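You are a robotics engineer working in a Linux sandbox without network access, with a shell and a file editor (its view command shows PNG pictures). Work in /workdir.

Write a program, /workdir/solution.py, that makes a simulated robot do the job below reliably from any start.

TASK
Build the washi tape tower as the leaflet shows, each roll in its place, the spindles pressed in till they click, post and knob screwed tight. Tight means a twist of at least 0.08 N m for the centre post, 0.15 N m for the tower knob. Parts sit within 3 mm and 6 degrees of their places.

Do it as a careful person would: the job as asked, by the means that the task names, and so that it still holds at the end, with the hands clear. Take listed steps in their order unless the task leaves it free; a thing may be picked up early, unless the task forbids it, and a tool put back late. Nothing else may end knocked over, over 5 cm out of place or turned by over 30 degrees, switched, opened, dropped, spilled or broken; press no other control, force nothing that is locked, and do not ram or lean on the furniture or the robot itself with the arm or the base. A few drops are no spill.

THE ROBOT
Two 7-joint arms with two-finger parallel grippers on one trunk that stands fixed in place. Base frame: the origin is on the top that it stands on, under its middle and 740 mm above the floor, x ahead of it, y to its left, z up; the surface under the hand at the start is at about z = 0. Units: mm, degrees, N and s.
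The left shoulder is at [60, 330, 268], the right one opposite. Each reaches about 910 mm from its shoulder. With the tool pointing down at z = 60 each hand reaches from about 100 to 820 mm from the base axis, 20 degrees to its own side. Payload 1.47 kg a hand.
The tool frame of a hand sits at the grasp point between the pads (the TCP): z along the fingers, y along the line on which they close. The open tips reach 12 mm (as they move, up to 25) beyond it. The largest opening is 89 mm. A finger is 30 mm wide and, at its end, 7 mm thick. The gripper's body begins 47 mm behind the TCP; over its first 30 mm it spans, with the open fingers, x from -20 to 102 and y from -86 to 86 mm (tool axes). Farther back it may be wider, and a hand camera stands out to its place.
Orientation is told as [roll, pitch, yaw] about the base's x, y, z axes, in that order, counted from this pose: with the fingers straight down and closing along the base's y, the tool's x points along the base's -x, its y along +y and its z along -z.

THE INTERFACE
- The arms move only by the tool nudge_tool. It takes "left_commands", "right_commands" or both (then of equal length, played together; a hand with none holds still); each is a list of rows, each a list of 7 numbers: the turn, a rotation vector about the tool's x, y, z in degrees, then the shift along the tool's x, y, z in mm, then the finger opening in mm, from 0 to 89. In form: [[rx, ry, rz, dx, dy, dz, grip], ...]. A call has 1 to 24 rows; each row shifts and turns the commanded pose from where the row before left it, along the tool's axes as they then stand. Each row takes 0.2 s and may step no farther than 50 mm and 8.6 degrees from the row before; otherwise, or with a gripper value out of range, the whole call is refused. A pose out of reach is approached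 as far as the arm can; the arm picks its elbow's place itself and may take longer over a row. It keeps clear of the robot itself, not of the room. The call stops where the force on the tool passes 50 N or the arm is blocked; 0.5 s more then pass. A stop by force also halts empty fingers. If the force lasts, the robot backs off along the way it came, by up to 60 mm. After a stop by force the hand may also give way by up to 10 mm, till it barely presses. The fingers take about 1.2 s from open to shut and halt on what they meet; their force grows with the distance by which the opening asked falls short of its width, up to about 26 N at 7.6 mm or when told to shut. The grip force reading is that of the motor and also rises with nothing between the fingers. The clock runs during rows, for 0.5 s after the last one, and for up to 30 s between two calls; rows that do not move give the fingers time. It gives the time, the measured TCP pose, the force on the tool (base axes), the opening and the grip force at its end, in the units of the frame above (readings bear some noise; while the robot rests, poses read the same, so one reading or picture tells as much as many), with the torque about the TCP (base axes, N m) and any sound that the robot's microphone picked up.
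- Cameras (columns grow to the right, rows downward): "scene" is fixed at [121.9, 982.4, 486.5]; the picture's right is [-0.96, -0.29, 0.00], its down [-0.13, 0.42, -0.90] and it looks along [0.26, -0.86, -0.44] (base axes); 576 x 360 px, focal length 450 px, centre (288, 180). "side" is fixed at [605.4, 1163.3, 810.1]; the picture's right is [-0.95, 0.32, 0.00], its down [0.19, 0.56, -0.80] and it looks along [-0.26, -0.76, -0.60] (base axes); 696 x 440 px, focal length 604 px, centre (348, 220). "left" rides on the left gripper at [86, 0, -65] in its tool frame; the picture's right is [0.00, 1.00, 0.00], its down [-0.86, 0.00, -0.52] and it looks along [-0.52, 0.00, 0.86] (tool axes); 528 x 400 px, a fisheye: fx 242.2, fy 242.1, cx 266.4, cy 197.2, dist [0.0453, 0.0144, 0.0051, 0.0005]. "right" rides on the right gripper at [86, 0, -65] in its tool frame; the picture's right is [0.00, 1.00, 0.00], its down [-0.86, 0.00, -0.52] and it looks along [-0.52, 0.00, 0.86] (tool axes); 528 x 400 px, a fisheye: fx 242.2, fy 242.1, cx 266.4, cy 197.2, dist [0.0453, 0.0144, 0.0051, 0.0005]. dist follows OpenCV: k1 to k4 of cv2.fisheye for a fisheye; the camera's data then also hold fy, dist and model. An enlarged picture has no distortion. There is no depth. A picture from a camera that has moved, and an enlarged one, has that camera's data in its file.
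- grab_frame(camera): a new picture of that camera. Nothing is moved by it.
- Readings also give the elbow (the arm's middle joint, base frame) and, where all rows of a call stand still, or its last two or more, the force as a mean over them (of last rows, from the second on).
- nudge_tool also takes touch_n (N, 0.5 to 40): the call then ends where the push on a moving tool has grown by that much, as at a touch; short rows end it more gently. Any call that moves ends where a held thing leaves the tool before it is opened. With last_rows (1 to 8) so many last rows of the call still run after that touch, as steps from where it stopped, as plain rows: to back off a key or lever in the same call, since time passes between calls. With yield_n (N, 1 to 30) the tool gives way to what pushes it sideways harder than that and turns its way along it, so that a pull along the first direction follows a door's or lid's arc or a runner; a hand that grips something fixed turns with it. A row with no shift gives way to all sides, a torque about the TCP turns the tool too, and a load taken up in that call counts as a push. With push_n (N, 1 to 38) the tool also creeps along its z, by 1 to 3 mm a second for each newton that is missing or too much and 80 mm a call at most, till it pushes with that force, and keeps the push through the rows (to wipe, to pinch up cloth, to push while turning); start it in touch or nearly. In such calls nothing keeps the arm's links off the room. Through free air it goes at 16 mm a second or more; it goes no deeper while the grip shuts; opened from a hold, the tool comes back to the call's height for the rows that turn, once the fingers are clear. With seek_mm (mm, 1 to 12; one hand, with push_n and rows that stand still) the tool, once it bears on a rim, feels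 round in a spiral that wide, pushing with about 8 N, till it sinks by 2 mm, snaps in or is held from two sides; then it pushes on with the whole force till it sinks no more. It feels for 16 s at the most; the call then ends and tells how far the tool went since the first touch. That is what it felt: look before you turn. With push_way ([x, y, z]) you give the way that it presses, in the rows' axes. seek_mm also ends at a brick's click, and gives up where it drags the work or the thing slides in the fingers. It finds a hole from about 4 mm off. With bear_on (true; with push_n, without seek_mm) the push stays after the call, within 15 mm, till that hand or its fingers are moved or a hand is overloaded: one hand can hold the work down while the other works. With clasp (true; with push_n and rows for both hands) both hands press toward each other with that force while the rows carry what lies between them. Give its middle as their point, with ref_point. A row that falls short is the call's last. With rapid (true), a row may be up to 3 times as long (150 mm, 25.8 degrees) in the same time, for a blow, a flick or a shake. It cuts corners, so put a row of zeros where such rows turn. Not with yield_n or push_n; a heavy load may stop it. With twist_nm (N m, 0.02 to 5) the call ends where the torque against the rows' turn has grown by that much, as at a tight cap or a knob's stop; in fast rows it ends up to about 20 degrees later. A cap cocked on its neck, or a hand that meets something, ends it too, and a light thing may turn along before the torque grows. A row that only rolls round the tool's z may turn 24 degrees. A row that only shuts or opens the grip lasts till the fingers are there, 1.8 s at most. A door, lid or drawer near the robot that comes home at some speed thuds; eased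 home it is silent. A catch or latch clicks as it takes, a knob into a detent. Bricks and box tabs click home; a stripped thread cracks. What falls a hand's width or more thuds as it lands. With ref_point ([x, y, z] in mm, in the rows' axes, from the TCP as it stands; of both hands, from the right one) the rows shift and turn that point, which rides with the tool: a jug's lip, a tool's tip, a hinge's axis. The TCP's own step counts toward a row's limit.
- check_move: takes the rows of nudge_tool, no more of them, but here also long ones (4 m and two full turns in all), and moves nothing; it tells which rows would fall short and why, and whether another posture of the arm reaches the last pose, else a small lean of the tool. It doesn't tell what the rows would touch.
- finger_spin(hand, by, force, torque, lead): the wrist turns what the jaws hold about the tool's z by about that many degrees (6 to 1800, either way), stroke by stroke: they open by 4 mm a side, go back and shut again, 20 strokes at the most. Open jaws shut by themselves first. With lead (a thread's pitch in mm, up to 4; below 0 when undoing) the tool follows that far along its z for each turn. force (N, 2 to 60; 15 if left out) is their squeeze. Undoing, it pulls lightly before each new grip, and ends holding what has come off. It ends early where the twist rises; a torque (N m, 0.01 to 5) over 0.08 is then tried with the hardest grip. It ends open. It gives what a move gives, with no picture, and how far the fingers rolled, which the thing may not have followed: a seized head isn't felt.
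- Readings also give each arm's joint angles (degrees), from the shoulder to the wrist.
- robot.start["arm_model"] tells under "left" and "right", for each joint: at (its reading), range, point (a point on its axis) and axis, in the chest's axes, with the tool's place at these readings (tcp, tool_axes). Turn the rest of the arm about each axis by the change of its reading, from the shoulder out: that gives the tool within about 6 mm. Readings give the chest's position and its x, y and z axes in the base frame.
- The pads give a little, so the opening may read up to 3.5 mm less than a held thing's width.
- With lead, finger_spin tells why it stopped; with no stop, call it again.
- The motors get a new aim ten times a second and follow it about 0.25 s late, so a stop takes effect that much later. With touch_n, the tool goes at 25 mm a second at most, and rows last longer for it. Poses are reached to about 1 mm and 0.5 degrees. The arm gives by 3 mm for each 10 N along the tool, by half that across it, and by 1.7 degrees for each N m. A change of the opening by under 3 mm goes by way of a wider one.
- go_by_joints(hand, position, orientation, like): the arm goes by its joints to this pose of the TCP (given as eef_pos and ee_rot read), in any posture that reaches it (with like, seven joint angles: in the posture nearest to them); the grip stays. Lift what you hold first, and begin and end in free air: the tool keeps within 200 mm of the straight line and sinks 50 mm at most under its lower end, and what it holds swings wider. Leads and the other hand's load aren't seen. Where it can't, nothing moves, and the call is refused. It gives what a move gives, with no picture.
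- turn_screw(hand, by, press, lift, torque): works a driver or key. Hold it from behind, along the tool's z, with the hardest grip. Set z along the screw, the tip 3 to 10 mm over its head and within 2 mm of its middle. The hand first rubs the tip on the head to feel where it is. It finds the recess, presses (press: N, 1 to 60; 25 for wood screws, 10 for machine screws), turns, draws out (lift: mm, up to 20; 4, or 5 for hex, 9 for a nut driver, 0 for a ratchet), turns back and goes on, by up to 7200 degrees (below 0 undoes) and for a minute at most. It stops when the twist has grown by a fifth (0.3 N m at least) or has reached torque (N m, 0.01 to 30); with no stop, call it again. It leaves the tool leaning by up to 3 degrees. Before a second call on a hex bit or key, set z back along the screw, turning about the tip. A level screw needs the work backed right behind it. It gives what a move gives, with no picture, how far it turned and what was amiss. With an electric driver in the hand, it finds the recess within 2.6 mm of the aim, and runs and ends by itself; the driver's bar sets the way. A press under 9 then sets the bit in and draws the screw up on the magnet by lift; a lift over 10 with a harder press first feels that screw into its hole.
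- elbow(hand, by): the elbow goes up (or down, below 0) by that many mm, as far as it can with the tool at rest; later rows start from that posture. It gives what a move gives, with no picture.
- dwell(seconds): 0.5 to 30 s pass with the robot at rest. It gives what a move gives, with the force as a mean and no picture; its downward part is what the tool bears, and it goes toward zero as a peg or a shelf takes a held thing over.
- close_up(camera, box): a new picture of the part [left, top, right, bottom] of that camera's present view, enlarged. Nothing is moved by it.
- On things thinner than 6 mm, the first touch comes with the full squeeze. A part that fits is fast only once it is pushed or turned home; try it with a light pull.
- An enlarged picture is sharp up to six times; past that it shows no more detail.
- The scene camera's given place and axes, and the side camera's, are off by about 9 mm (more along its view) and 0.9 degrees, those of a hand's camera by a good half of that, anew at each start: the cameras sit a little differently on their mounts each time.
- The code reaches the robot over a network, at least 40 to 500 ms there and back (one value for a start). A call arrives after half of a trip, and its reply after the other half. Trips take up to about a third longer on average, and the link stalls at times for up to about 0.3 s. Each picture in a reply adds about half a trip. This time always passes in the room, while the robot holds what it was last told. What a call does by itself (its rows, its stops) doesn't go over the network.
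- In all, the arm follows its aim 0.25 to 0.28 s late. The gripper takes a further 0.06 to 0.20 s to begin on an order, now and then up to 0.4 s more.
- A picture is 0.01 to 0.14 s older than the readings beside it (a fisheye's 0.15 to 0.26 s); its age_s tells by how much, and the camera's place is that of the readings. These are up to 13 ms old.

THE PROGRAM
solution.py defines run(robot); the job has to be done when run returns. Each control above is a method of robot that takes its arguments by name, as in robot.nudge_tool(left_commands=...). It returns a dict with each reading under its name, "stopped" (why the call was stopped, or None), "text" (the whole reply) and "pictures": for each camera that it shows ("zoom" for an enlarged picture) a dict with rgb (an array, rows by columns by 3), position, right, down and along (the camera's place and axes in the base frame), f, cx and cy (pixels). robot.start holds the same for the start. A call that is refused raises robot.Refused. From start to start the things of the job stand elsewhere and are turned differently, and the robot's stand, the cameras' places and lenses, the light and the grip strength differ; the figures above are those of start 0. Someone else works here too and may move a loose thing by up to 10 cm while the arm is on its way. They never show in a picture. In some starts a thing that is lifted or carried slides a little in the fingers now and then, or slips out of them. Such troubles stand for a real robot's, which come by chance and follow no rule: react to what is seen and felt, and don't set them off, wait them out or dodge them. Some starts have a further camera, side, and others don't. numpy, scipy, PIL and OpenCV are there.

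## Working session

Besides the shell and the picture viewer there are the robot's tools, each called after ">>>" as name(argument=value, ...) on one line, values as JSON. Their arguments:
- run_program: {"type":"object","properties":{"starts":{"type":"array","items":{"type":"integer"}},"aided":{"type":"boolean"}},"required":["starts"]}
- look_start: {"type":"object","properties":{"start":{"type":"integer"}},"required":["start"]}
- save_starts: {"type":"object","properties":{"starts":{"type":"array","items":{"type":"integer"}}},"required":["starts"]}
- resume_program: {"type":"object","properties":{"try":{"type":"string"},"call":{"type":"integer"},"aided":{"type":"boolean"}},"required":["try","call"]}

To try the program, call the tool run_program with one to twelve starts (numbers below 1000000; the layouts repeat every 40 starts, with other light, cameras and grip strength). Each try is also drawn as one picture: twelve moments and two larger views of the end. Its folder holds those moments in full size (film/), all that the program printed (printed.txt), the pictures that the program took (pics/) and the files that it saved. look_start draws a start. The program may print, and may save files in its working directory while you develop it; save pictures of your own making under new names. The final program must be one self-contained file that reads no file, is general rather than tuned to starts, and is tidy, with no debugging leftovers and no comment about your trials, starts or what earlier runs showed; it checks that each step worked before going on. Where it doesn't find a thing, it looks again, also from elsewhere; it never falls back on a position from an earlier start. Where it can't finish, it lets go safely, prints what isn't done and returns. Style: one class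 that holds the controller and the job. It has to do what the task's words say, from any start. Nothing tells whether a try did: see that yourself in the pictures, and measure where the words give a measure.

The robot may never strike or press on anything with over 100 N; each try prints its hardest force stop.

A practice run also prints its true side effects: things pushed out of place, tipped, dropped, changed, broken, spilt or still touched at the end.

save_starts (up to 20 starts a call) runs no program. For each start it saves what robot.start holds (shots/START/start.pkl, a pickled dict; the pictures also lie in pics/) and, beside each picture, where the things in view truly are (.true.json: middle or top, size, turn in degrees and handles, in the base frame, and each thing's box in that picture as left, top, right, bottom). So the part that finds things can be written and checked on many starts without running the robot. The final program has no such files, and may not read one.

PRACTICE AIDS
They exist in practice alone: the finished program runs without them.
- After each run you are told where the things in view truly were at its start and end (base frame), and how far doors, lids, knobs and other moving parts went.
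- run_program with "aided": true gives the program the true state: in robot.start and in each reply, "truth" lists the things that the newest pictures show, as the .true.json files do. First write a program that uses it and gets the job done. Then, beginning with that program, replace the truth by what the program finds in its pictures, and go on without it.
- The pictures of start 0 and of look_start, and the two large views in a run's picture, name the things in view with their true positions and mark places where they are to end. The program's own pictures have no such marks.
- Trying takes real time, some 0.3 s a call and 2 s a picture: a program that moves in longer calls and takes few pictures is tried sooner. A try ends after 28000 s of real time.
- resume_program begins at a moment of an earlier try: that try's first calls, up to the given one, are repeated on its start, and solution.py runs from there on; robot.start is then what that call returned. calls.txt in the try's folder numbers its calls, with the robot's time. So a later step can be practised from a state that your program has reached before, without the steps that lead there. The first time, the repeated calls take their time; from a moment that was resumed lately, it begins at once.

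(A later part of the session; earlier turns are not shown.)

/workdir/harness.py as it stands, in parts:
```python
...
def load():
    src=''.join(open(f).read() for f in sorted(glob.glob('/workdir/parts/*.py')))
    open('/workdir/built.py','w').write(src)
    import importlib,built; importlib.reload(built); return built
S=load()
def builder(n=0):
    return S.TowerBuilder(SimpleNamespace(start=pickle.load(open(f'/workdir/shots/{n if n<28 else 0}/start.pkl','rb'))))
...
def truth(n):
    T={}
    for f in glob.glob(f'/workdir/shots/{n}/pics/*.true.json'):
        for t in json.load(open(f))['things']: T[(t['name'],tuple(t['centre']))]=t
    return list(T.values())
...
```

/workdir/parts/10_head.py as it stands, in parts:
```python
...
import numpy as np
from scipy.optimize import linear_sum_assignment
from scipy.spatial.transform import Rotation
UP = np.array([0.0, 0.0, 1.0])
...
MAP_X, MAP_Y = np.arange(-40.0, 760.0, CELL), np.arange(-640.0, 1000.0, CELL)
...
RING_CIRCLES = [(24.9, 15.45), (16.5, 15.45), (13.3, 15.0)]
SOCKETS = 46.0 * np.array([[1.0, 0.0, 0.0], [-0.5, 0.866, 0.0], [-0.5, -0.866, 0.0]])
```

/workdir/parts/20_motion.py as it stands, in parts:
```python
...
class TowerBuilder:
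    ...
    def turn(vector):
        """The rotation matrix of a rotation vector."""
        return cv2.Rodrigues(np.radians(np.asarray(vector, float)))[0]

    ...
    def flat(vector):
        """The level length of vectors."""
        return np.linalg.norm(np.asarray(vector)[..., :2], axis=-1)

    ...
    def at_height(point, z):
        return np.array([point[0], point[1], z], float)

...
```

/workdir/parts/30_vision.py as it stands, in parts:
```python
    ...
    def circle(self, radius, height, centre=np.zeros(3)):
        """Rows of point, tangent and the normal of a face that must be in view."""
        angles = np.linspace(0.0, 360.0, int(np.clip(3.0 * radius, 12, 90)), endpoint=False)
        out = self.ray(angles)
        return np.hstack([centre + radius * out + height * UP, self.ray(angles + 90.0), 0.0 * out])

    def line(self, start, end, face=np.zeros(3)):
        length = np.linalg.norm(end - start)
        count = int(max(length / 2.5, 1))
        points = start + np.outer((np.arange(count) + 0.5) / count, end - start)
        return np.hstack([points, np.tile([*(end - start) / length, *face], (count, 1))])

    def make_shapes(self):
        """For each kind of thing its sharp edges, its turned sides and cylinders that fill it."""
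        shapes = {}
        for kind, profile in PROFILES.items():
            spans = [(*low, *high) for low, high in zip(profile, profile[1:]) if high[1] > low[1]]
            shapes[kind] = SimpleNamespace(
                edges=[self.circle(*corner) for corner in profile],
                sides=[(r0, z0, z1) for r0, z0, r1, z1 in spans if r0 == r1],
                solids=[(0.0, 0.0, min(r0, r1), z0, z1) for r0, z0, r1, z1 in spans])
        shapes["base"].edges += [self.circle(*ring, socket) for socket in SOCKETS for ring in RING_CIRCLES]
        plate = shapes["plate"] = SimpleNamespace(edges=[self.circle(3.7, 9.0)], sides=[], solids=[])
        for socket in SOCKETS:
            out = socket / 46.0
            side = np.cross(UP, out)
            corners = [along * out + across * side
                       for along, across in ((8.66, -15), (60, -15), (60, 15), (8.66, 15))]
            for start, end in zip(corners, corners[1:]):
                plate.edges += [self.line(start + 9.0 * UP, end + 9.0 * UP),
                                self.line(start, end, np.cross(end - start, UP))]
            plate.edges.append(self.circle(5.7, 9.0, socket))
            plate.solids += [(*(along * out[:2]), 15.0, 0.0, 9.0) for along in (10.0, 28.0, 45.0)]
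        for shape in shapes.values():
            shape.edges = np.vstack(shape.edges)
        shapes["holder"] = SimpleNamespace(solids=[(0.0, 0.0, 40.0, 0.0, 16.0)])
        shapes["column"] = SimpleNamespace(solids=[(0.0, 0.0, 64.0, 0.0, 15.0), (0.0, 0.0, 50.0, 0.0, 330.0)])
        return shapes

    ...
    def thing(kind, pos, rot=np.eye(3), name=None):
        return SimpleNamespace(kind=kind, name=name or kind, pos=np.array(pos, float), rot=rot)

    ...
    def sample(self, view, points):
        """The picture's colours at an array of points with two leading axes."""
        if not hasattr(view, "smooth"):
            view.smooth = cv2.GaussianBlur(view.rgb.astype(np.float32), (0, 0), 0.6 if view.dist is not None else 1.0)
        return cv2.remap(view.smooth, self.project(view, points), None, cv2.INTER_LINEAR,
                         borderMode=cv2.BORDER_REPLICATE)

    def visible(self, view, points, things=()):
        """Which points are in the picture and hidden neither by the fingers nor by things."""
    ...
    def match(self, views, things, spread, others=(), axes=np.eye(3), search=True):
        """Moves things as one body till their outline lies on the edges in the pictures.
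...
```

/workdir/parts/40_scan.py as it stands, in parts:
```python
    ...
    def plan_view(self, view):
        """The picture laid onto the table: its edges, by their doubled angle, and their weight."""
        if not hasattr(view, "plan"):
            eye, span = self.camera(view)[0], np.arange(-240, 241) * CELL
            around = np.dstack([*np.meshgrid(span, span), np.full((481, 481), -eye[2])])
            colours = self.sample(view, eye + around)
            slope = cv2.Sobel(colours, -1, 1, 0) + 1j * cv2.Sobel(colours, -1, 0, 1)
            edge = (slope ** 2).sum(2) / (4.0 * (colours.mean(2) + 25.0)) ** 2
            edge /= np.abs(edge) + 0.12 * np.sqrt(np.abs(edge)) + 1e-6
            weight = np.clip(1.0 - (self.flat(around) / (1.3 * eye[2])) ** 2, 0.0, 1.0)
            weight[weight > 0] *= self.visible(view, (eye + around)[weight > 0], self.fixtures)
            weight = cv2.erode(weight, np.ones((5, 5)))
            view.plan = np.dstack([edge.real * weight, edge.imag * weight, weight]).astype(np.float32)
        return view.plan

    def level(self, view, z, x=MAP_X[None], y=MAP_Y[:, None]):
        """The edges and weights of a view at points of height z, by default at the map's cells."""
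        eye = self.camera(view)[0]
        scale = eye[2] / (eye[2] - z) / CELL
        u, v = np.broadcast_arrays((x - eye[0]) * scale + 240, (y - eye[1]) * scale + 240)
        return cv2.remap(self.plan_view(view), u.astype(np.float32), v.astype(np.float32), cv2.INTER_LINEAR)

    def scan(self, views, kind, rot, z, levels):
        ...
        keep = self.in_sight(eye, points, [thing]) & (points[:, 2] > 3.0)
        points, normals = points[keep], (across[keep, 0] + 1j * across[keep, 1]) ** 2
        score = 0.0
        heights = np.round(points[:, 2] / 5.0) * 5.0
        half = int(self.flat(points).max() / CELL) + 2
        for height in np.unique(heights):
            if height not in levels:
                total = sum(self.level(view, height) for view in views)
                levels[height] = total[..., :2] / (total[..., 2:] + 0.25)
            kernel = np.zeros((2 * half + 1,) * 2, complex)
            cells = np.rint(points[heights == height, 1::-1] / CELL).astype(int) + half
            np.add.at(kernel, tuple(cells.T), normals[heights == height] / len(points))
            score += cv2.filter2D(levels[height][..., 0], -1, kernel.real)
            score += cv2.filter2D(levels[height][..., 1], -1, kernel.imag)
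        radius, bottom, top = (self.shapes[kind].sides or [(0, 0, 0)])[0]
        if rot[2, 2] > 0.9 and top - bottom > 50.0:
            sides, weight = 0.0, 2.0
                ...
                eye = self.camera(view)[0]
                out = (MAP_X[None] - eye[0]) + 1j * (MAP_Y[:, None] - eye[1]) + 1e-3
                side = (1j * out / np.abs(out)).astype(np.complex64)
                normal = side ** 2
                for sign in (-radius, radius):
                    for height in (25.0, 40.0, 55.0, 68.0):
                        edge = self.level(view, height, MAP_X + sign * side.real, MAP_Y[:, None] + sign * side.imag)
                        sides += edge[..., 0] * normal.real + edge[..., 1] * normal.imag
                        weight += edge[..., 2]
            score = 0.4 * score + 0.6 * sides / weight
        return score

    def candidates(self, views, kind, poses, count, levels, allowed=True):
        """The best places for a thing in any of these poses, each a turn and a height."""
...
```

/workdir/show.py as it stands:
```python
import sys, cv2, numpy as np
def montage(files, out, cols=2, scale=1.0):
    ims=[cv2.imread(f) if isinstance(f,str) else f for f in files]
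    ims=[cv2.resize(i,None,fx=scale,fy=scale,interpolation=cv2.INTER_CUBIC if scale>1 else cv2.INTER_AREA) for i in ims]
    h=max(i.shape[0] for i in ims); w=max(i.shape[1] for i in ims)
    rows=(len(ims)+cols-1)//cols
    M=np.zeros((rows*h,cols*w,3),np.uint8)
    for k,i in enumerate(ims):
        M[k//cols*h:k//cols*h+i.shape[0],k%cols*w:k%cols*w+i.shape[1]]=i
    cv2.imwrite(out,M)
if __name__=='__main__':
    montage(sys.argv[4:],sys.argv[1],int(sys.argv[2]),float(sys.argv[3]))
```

View /workdir/v/a.png

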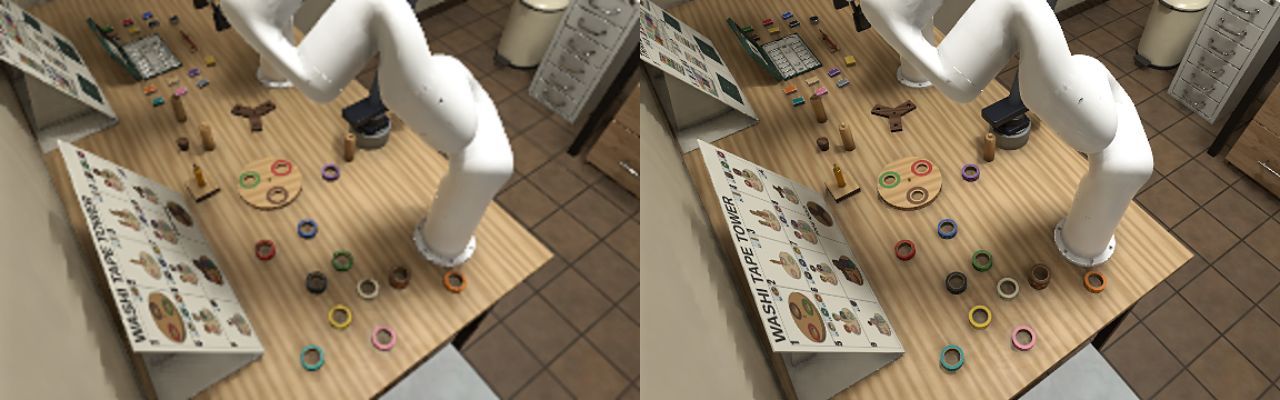

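```bash
cd /workdir && python3 - <<'E'
s=open('parts/40_scan.py').read()
s+='''    def colour(self, views, thing, others=()):
        """A part's colour against the table round it: brightness, red to green, yellow to blue."""
        shape, tints = self.shapes[thing.kind], []
        for view in views:
            points = thing.pos + shape.skin @ thing.rot.T
            points = points[self.visible(view, points, [thing, *others])]
            ground = self.at_height(thing.pos, 0.0) + self.circle(45.0, 0.0)[:, :3]
            ground = ground[self.visible(view, ground, [thing, *others])]
            if len(points) > 5 and len(ground) > 20 and self.flat(thing.pos - view.origin) < 1.1 * view.origin[2]:
                own, table = (np.log(np.median(self.sample(view, p[None])[0], 0) + 10.0) for p in (points, ground))
                tints.append(own - table)
        if not tints:
            return np.full(3, 9.0)
        red, green, blue = np.median(tints, 0)
        return np.array([(red + green + blue) / 3.0, red - green, (red + green) / 2.0 - blue])

'''
open('parts/40_scan.py','w').write(s)
s=open('parts/30_vision.py').read()
s=s.replace('''        shapes["base"].edges +=''','''        for kind, circles in SKINS.items():
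            shapes[kind].skin = np.vstack([self.circle(*circle)[:, :3] for circle in circles])
        shapes["base"].edges +=''')
s=s.replace('''        for socket in SOCKETS:
            out = socket / 46.0''','''        plate.skin = np.vstack([self.line(0.2 * socket, 0.8 * socket)[:, :3] for socket in SOCKETS]) + 9.0 * UP
        for socket in SOCKETS:
            out = socket / 46.0''')
open('parts/30_vision.py','w').write(s)
s=open('parts/10_head.py').read()
s=s.replace('''RING_CIRCLES''','''# Circles on which a part shows its colour.
SKINS = {
    "post": [(7.85, 25), (7.85, 40), (7.85, 55)],
    "spindle": [(13, 25), (13, 45), (13, 65)],
    "roll": [(18.8, 0), (18.8, 15)],
    "wide roll": [(18.8, 0), (18.8, 30)],
    "knob": [(5, 28), (12, 26), (13.8, 18)],
}
RING_CIRCLES''')
open('parts/10_head.py','w').write(s)
E
cat >> harness.py <<'E'
def survey(run,n):
    b=builder(n); V,base,mount=pickle.load(open(f'/workdir/runs/{run}_start{n}/views.pkl','rb')); b.arms['left'].mount=mount; b.base=base
    return b,V,truth(n)
SURV=[('014',19),('015',0),('015',1),('015',7),('015',24)]
E
cat > t4.py <<'E'
from harness import *
np.set_printoptions(precision=2,suppress=True,linewidth=170)
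for run,n in SURV:
    b,V,T=survey(run,n); lv={}; print('start',n)
    X,Y=np.meshgrid(S.MAP_X,S.MAP_Y)
    ok=np.hypot(X-b.base.pos[0],Y-b.base.pos[1])>80
    for kind,z,cnt in(('wide roll',0,2),('spindle',0,7),('post',4,2),('knob',0,3),('plate',0,2),('roll',0,13)):
        t=time.time()
        poses=[(b.turn([0,0,a]),z) for a in (range(0,120,6) if kind=='plate' else [0])]
        c=b.candidates(V,kind,poses,cnt,lv,ok)
        def near(x):
            k=min(T,key=lambda t:b.flat(x.pos-t['centre'])); d=b.flat(x.pos-k['centre'])
            return f"{k['name'].split()[-1][:4]}{d:.0f}" if d<20 else str(x.pos[:2].astype(int))
        out=[]
        for x in c:
            W=[v for v in V if b.flat(x.pos-v.origin)<1.1*v.origin[2]]
            x.q=b.match(W,[x],[1.5,1.5,0,0,0,2*(kind=='plate')],b.fixtures,search=False) if W else 0
            out.append(f'{x.score:.2f}/{x.q:.2f}:{near(x)}'+(str(b.colour(V,x)) if kind!='roll' else ''))
        print(' ',kind,' '.join(out),round(time.time()-t,1))
E
python3 t4.py
```

```text
start 19
  wide roll 0.59/0.72:roll2[-0.44  0.09  0.03] 0.40/0.65:roll9[-0.12 -0.03 -0.02] 9.9
  spindle 0.47/0.69:spin2[-0.63  0.12  0.26] 0.43/0.67:[  54 -199][-0.6   0.12  0.25] 0.42/0.64:spin1[-0.42  0.09  0.16] 0.34/0.54:[521  28][-0.45  0.13  0.15] 0.33/0.49:[112 403][-0.31  0.    0.  ] 0.33/0.53:[515 477][0.12 0.03 0.07] 0.32/0.49:[ 521 -161][-0.54  0.01  0.03] 3.7
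  post 0.45/0.68:post1[-0.51  0.2   0.56] 0.39/0.49:[140 417][-0.43  0.    0.02] 2.6
  knob 0.58/0.78:[ 345 -327][-0.63  0.09  0.06] 0.41/0.69:roll3[-0.97  0.06  0.17] 0.39/0.70:roll1[-0.38  0.08 -0.09] 1.1
  plate 0.40/0.71:plat9[-0.3  -0.02 -0.19] 0.16/0.43:[460 568][ 0.36 -0.21 -0.2 ] 1.8
  roll 0.65/0.75:roll2 0.65/0.76:roll2 0.64/0.71:roll2 0.64/0.77:roll2 0.63/0.70:roll2 0.62/0.74:roll2 0.60/0.71:roll2 0.60/0.72:roll2 0.56/0.73:roll3 0.52/0.77:roll2 0.44/0.58:[ 345 -328] 0.38/0.66:roll4 0.29/0.52:[424 506] 2.3
start 0
  wide roll 0.52/0.78:roll2[-0.33  0.07  0.03] 0.40/0.62:roll7[-0.2   0.1   0.19] 8.8
  spindle 0.46/0.64:spin1[-0.67  0.11  0.23] 0.36/0.61:[ 427 -178][-0.41  0.08  0.15] 0.34/0.50:[565   7][-0.5   0.13  0.08] 0.32/0.62:spin0[-0.37  0.07  0.17] 0.29/0.51:[557 163][-0.21  0.06  0.15] 0.29/0.38:[128 579][-0.06 -0.01  0.01] 0.28/0.51:[565 627][0.22 0.04 0.06] 3.8
  post 0.43/0.68:post0[-0.46  0.18  0.63] 0.34/0.40:[156 568][-0.09 -0.   -0.02] 2.7
  knob 0.49/0.76:[ 435 -103][-0.65  0.09  0.  ] 0.45/0.68:roll1[-0.4   0.05 -0.07] 0.45/0.69:roll0[-0.47  0.02  0.06] 1.1
  plate 0.47/0.76:plat9[-0.4   0.01 -0.14] 0.16/0.44:[506 717][ 0.5  -0.25 -0.28] 1.8
  roll 0.68/0.75:roll1 0.67/0.72:roll1 0.66/0.73:roll1 0.64/0.70:roll1 0.62/0.74:roll1 0.62/0.74:roll1 0.61/0.72:roll1 0.59/0.71:roll0 0.57/0.71:roll1 0.55/0.74:roll0 0.43/0.60:[ 436 -104] 0.43/0.75:[325 725] 0.32/0.69:roll12 2.4
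start 1
  wide roll 0.59/0.73:roll1[-0.41  0.11  0.05] 0.42/0.61:roll6[ 0.02 -0.01 -0.03] 8.7
  spindle 0.46/0.65:spin1[-0.44  0.1   0.19] 0.44/0.65:[270 136][-0.49  0.13  0.24] 0.40/0.69:spin1[-0.5   0.11  0.2 ] 0.35/0.63:[ 385 -136][-0.54 -0.21 -0.28] 0.30/0.41:[ 593 -125][0.48 0.03 0.02] 0.29/0.54:[ 610 -103][0.15 0.02 0.05] 0.28/0.48:[519 336][-0.58  0.2  -0.02] 3.6
  post 0.45/0.65:[ 390 -130][-0.38 -0.75 -0.67] 0.39/0.69:post1[-0.47  0.23  0.58] 2.3
  knob 0.49/0.77:[448 369][-0.53  0.08  0.01] 0.43/0.71:roll4[-1.09  0.19  0.22] 0.43/0.71:roll2[-0.4  -0.04 -0.07] 0.9
  plate 0.37/0.75:plat10[-0.55  0.07 -0.05] 0.14/0.44:[285 656][0.01 0.03 0.08] 1.8
  roll 0.67/0.72:roll2 0.64/0.72:roll0 0.64/0.71:roll0 0.63/0.71:roll1 0.63/0.69:roll1 0.63/0.69:roll1 0.61/0.72:roll2 0.60/0.72:roll2 0.58/0.76:roll1 0.56/0.67:roll1 0.44/0.69:roll7 0.36/0.57:[450 369] 0.29/0.57:[199 -90] 2.3
start 7
  wide roll 0.59/0.74:roll1[-0.43  0.09  0.04] 0.44/0.63:roll12[-0.3   0.25  0.07] 8.4
  spindle 0.48/0.64:spin1[-0.52  0.1   0.21] 0.47/0.63:[ 296 -141][-0.56  0.12  0.23] 0.40/0.63:spin1[-0.48  0.1   0.18] 0.32/0.35:[138 482][-0.09 -0.01 -0.02] 0.31/0.56:[541 -45][-0.48  0.11  0.06] 0.30/0.51:[568 527][0.11 0.05 0.08] 0.28/0.58:[554 -61][-0.61  0.05  0.05] 3.8
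  post 0.42/0.68:post1[-0.45  0.18  0.48] 0.38/0.41:[161 469][-0.13 -0.01 -0.03] 2.2
  knob 0.50/0.78:[ 408 -384][-0.65  0.1   0.03] 0.41/0.70:roll0[-0.43 -0.    0.11] 0.41/0.67:roll1[-0.43  0.   -0.14] 0.9
  plate 0.50/0.79:plat8[-0.49  0.05 -0.12] 0.16/0.43:[508 618][ 0.45 -0.23 -0.25] 1.8
  roll 0.67/0.73:roll1 0.67/0.75:roll1 0.66/0.77:roll1 0.65/0.72:roll1 0.63/0.70:roll1 0.62/0.72:roll1 0.61/0.74:roll2 0.61/0.70:roll1 0.56/0.73:roll2 0.51/0.65:roll1 0.42/0.59:[ 409 -385] 0.32/0.56:[473 555] 0.31/0.68:roll7 2.2
start 24
  wide roll 0.54/0.73:roll1[-0.42  0.08  0.03] 0.37/0.56:roll5[-0.1   0.05 -0.26] 7.4
  spindle 0.46/0.61:spin0[-0.65  0.12  0.26] 0.42/0.62:[ 257 -341][-0.52  0.1   0.21] 0.37/0.60:spin2[-0.41  0.09  0.17] 0.33/0.53:[568 525][0.12 0.05 0.08] 0.33/0.51:[560  14][-0.39  0.09  0.2 ] 0.32/0.36:[139 471][-0.07 -0.   -0.01] 0.31/0.46:[ 556 -176][-0.52  0.07  0.13] 3.6
  post 0.36/0.64:post2[-0.42  0.2   0.47] 0.35/0.38:[174 463][-0.09 -0.01  0.02] 2.2
  knob 0.52/0.76:[ 412 -296][-0.61  0.07 -0.02] 0.44/0.71:roll2[-0.38 -0.01 -0.05] 0.41/0.67:roll1[-0.41  0.04 -0.24] 1.0
  plate 0.49/0.74:plat9[-0.33  0.01 -0.14] 0.16/0.44:[509 616][ 0.47 -0.25 -0.26] 1.8
  roll 0.68/0.73:roll2 0.64/0.73:roll1 0.64/0.73:roll1 0.63/0.70:roll1 0.62/0.70:roll1 0.62/0.69:roll1 0.61/0.70:roll1 0.59/0.69:roll1 0.58/0.70:roll1 0.57/0.77:roll2 0.45/0.59:[ 414 -297] 0.35/0.70:roll6 0.30/0.54:[473 554] 2.5
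```

```bash
cd /workdir && python3 - <<'E'
s=open('parts/40_scan.py').read()
s=s.replace('''        """The picture laid onto the table: its edges, by their doubled angle, and their weight."""''','''        """The picture laid onto the table: its edges by their doubled angle, its warmth, and a weight."""''')
s=s.replace('''            view.plan = np.dstack([edge.real * weight, edge.imag * weight, weight]).astype(np.float32)''','''            warmth = (colours[..., 0] - colours[..., 2]) / (colours.sum(2) + 15.0)
            view.plan = (np.dstack([edge.real, edge.imag, warmth, weight > 0]) * weight[..., None]).astype(np.float32)''')
s=s.replace('''total[..., :2] / (total[..., 2:] + 0.25)''','''total[..., :2] / (total[..., 3:] + 0.25)''')
s=s.replace('''weight += edge[..., 2]''','''weight += edge[..., 3]''')
s+='''    def map_table(self, views):
        """Finds the foot of the leaflets. Returns the cells that lie on the bare table before them."""
        total = sum(self.level(view, 0.0) for view in views)
        warmth, seen = total[..., 2] / (total[..., 3] + 1e-6), total[..., 3] > 0.05
        reach = np.hypot(MAP_X - self.base.pos[0], MAP_Y[:, None] - self.base.pos[1])
        wood = np.median(warmth[seen & (reach < 200.0)])
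        pale = cv2.blur((seen & (warmth < 0.55 * wood)).astype(np.float32), (11, 15))
        onset = (pale > 0.5) & (np.roll(pale, 10, 1) < 0.25) & (MAP_X > self.base.pos[0] + 90.0)
        feet = np.where(onset.any(1), MAP_X[onset.argmax(1)], MAP_X[-1])
        self.boards = np.minimum(feet, np.median(feet[np.abs(MAP_Y - self.base.pos[1]) < 150.0]) + 190.0)
        bare = cv2.blur((seen & (warmth > 0.7 * wood)).astype(np.float32), (45, 45))
        self.debug = warmth / wood
        return (bare > 0.35) & (MAP_X < self.boards[:, None])

'''
open('parts/40_scan.py','w').write(s)
E
cat > t5.py <<'E'
from harness import *
np.set_printoptions(precision=2,suppress=True,linewidth=170)
ims=[];C=[]
for run,n in SURV:
    b,V,T=survey(run,n)
    ok=b.map_table(V)
    im=np.clip(b.debug*170,0,255).astype(np.uint8)[...,None].repeat(3,2); im[~ok,0]=255
    for r,x in enumerate(b.boards): cv2.circle(im,(int((x-S.MAP_X[0])/2),r),1,(0,0,255),-1)
    ims.append(im); print(n,np.median(b.boards[abs(S.MAP_Y-b.base.pos[1])<150]),b.base.pos[0].round())
    T=json.load(open(f'shots/{n}/pics/000_side.true.json'))['things']
    C.append([b.colour(V,b.thing('wide roll' if t['size'][2]>20 else 'roll',[*t['centre'][:2],0])) for t in T if 'roll' in t['name']]); print(len(C[-1]))
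C=np.array([c for c in C if len(c)==11])
for k,nm in enumerate('red orange yellow pink green teal blue purple brown cream black'.split()): print(nm,C[:,k].mean(0),C[:,k].std(0))
montage(ims,'v/a.png',5,0.9)
E
python3 t5.py
```

```text
19 506.0 388.0
11
0 553.0 367.0
11
1 500.0 230.0
11
7 528.0 405.0
11
24 544.0 424.0
11
red [-0.36  0.42  0.11] [0.03 0.03 0.02]
orange [-0.18  0.2   0.33] [0.02 0.01 0.03]
yellow [-0.04 -0.03  0.32] [0.03 0.01 0.04]
pink [ 0.07  0.13 -0.21] [0.03 0.01 0.02]
green [-0.3  -0.32 -0.02] [0.02 0.02 0.01]
teal [-0.22 -0.47 -0.4 ] [0.01 0.05 0.03]
blue [-0.27 -0.22 -0.6 ] [0.07 0.01 0.04]
purple [-0.2   0.06 -0.49] [0.03 0.01 0.03]
brown [-0.41  0.09  0.03] [0.02 0.01 0.01]
cream [ 0.19 -0.11 -0.18] [0.01 0.01 0.02]
black [-0.6  -0.04 -0.14] [0.04 0.01 0.03]
```

View /workdir/v/a.png

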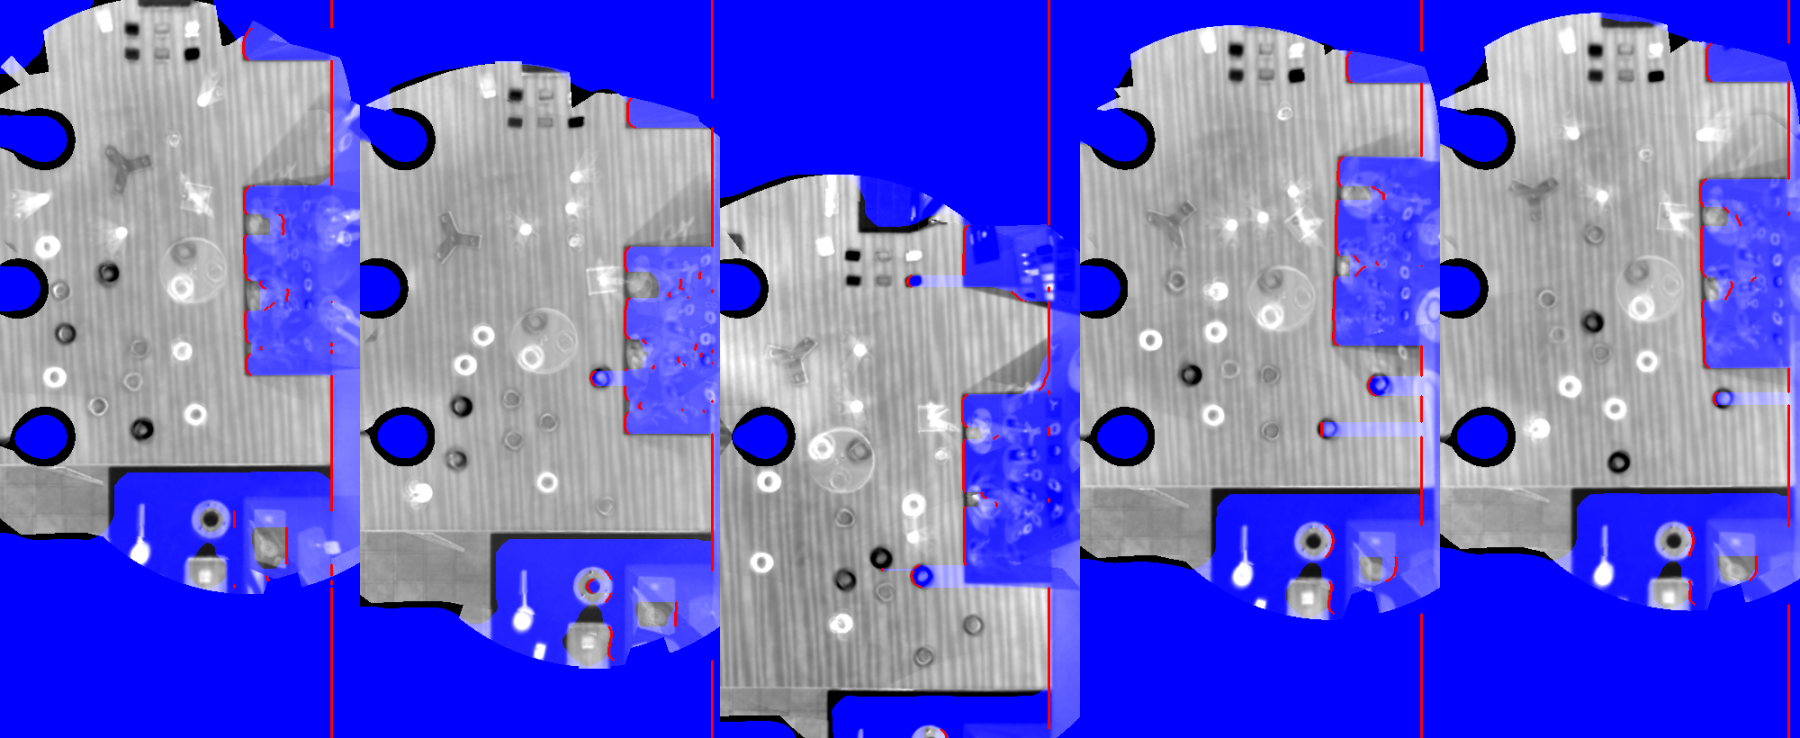

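```bash
cd /workdir && python3 - <<'E'
s=open('parts/40_scan.py').read()
a=s.index("    def map_table(")
s=s[:a]+'''    def map_table(self, views):
        """Finds the foot of the leaflets. Returns the cells that lie on the bare table before them."""
        total = sum(self.level(view, 0.0) for view in views)
        warmth, seen = total[..., 2] / (total[..., 3] + 1e-6), total[..., 3] > 0.05
        reach = np.hypot(MAP_X - self.base.pos[0], MAP_Y[:, None] - self.base.pos[1])
        warmth /= np.median(warmth[seen & (reach < 200.0)])
        wood = (seen & (warmth > 0.6)).astype(np.float32)
        _, labels, stats, _ = cv2.connectedComponentsWithStats((seen & (warmth < 0.6)).astype(np.uint8))
        paper = (labels > 0) & (stats[labels, cv2.CC_STAT_AREA] > 900)
        onset = paper & (np.roll(cv2.blur(wood, (61, 1)), 31, 1) > 0.55) & (MAP_X > self.base.pos[0] + 80.0)
        feet = np.where(onset.any(1), MAP_X[onset.argmax(1)], MAP_X[-1])
        wall = np.median(feet[np.abs(MAP_Y - self.base.pos[1]) < 150.0]) + 185.0
        self.boards = minimum_filter1d(np.minimum(median_filter(feet, 15), wall), 9)
        return (cv2.blur(wood, (45, 45)) > 0.35) & (MAP_X < self.boards[:, None])

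'''
open('parts/40_scan.py','w').write(s)
s=open('parts/10_head.py').read()
s=s.replace("from scipy.optimize","from scipy.ndimage import median_filter, minimum_filter1d\nfrom scipy.optimize")
open('parts/10_head.py','w').write(s)
E
cat > t5.py <<'E'
from harness import *
for run,n in SURV:
    b,V,T=survey(run,n)
    ok=b.map_table(V); B=b.boards
    cut=[0]+list(np.where(abs(np.diff(B))>15)[0]+1)+[len(B)]
    print(n,b.base.pos[:2].round(),[(int(S.MAP_Y[i]),int(S.MAP_Y[j-1]),int(B[i:j].min()),int(B[i:j].max())) for i,j in zip(cut,cut[1:]) if j-i>3])
E
python3 t5.py
```

```text
19 [388. -41.] [(-640, -570, 687, 687), (-568, -500, 500, 504), (-496, -246, 687, 687), (-236, 200, 500, 518), (202, 478, 687, 687), (480, 588, 594, 596), (590, 658, 470, 470), (660, 998, 687, 687)]
0 [367. 117.] [(-640, -434, 733, 733), (-432, -350, 554, 556), (-348, -104, 733, 733), (-102, 332, 546, 552), (334, 626, 733, 733), (628, 734, 658, 660), (736, 834, 512, 518), (836, 998, 733, 733)]
1 [230. 382.] [(-640, -240, 685, 685), (-238, -116, 310, 310), (-114, 6, 500, 512), (20, 220, 602, 685), (226, 662, 498, 506), (668, 978, 685, 685), (980, 998, 464, 466)]
7 [405.  22.] [(-640, -538, 709, 709), (-536, -450, 552, 554), (-446, -304, 709, 709), (-302, 134, 520, 542), (144, 526, 709, 709), (528, 638, 648, 660), (640, 724, 512, 520), (726, 998, 709, 709)]
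24 [424.   1.] [(-640, -554, 727, 727), (-552, -452, 550, 554), (-450, -256, 727, 727), (-250, 186, 536, 556), (188, 526, 727, 727), (528, 636, 656, 660), (638, 704, 514, 520), (706, 998, 727, 727)]
```

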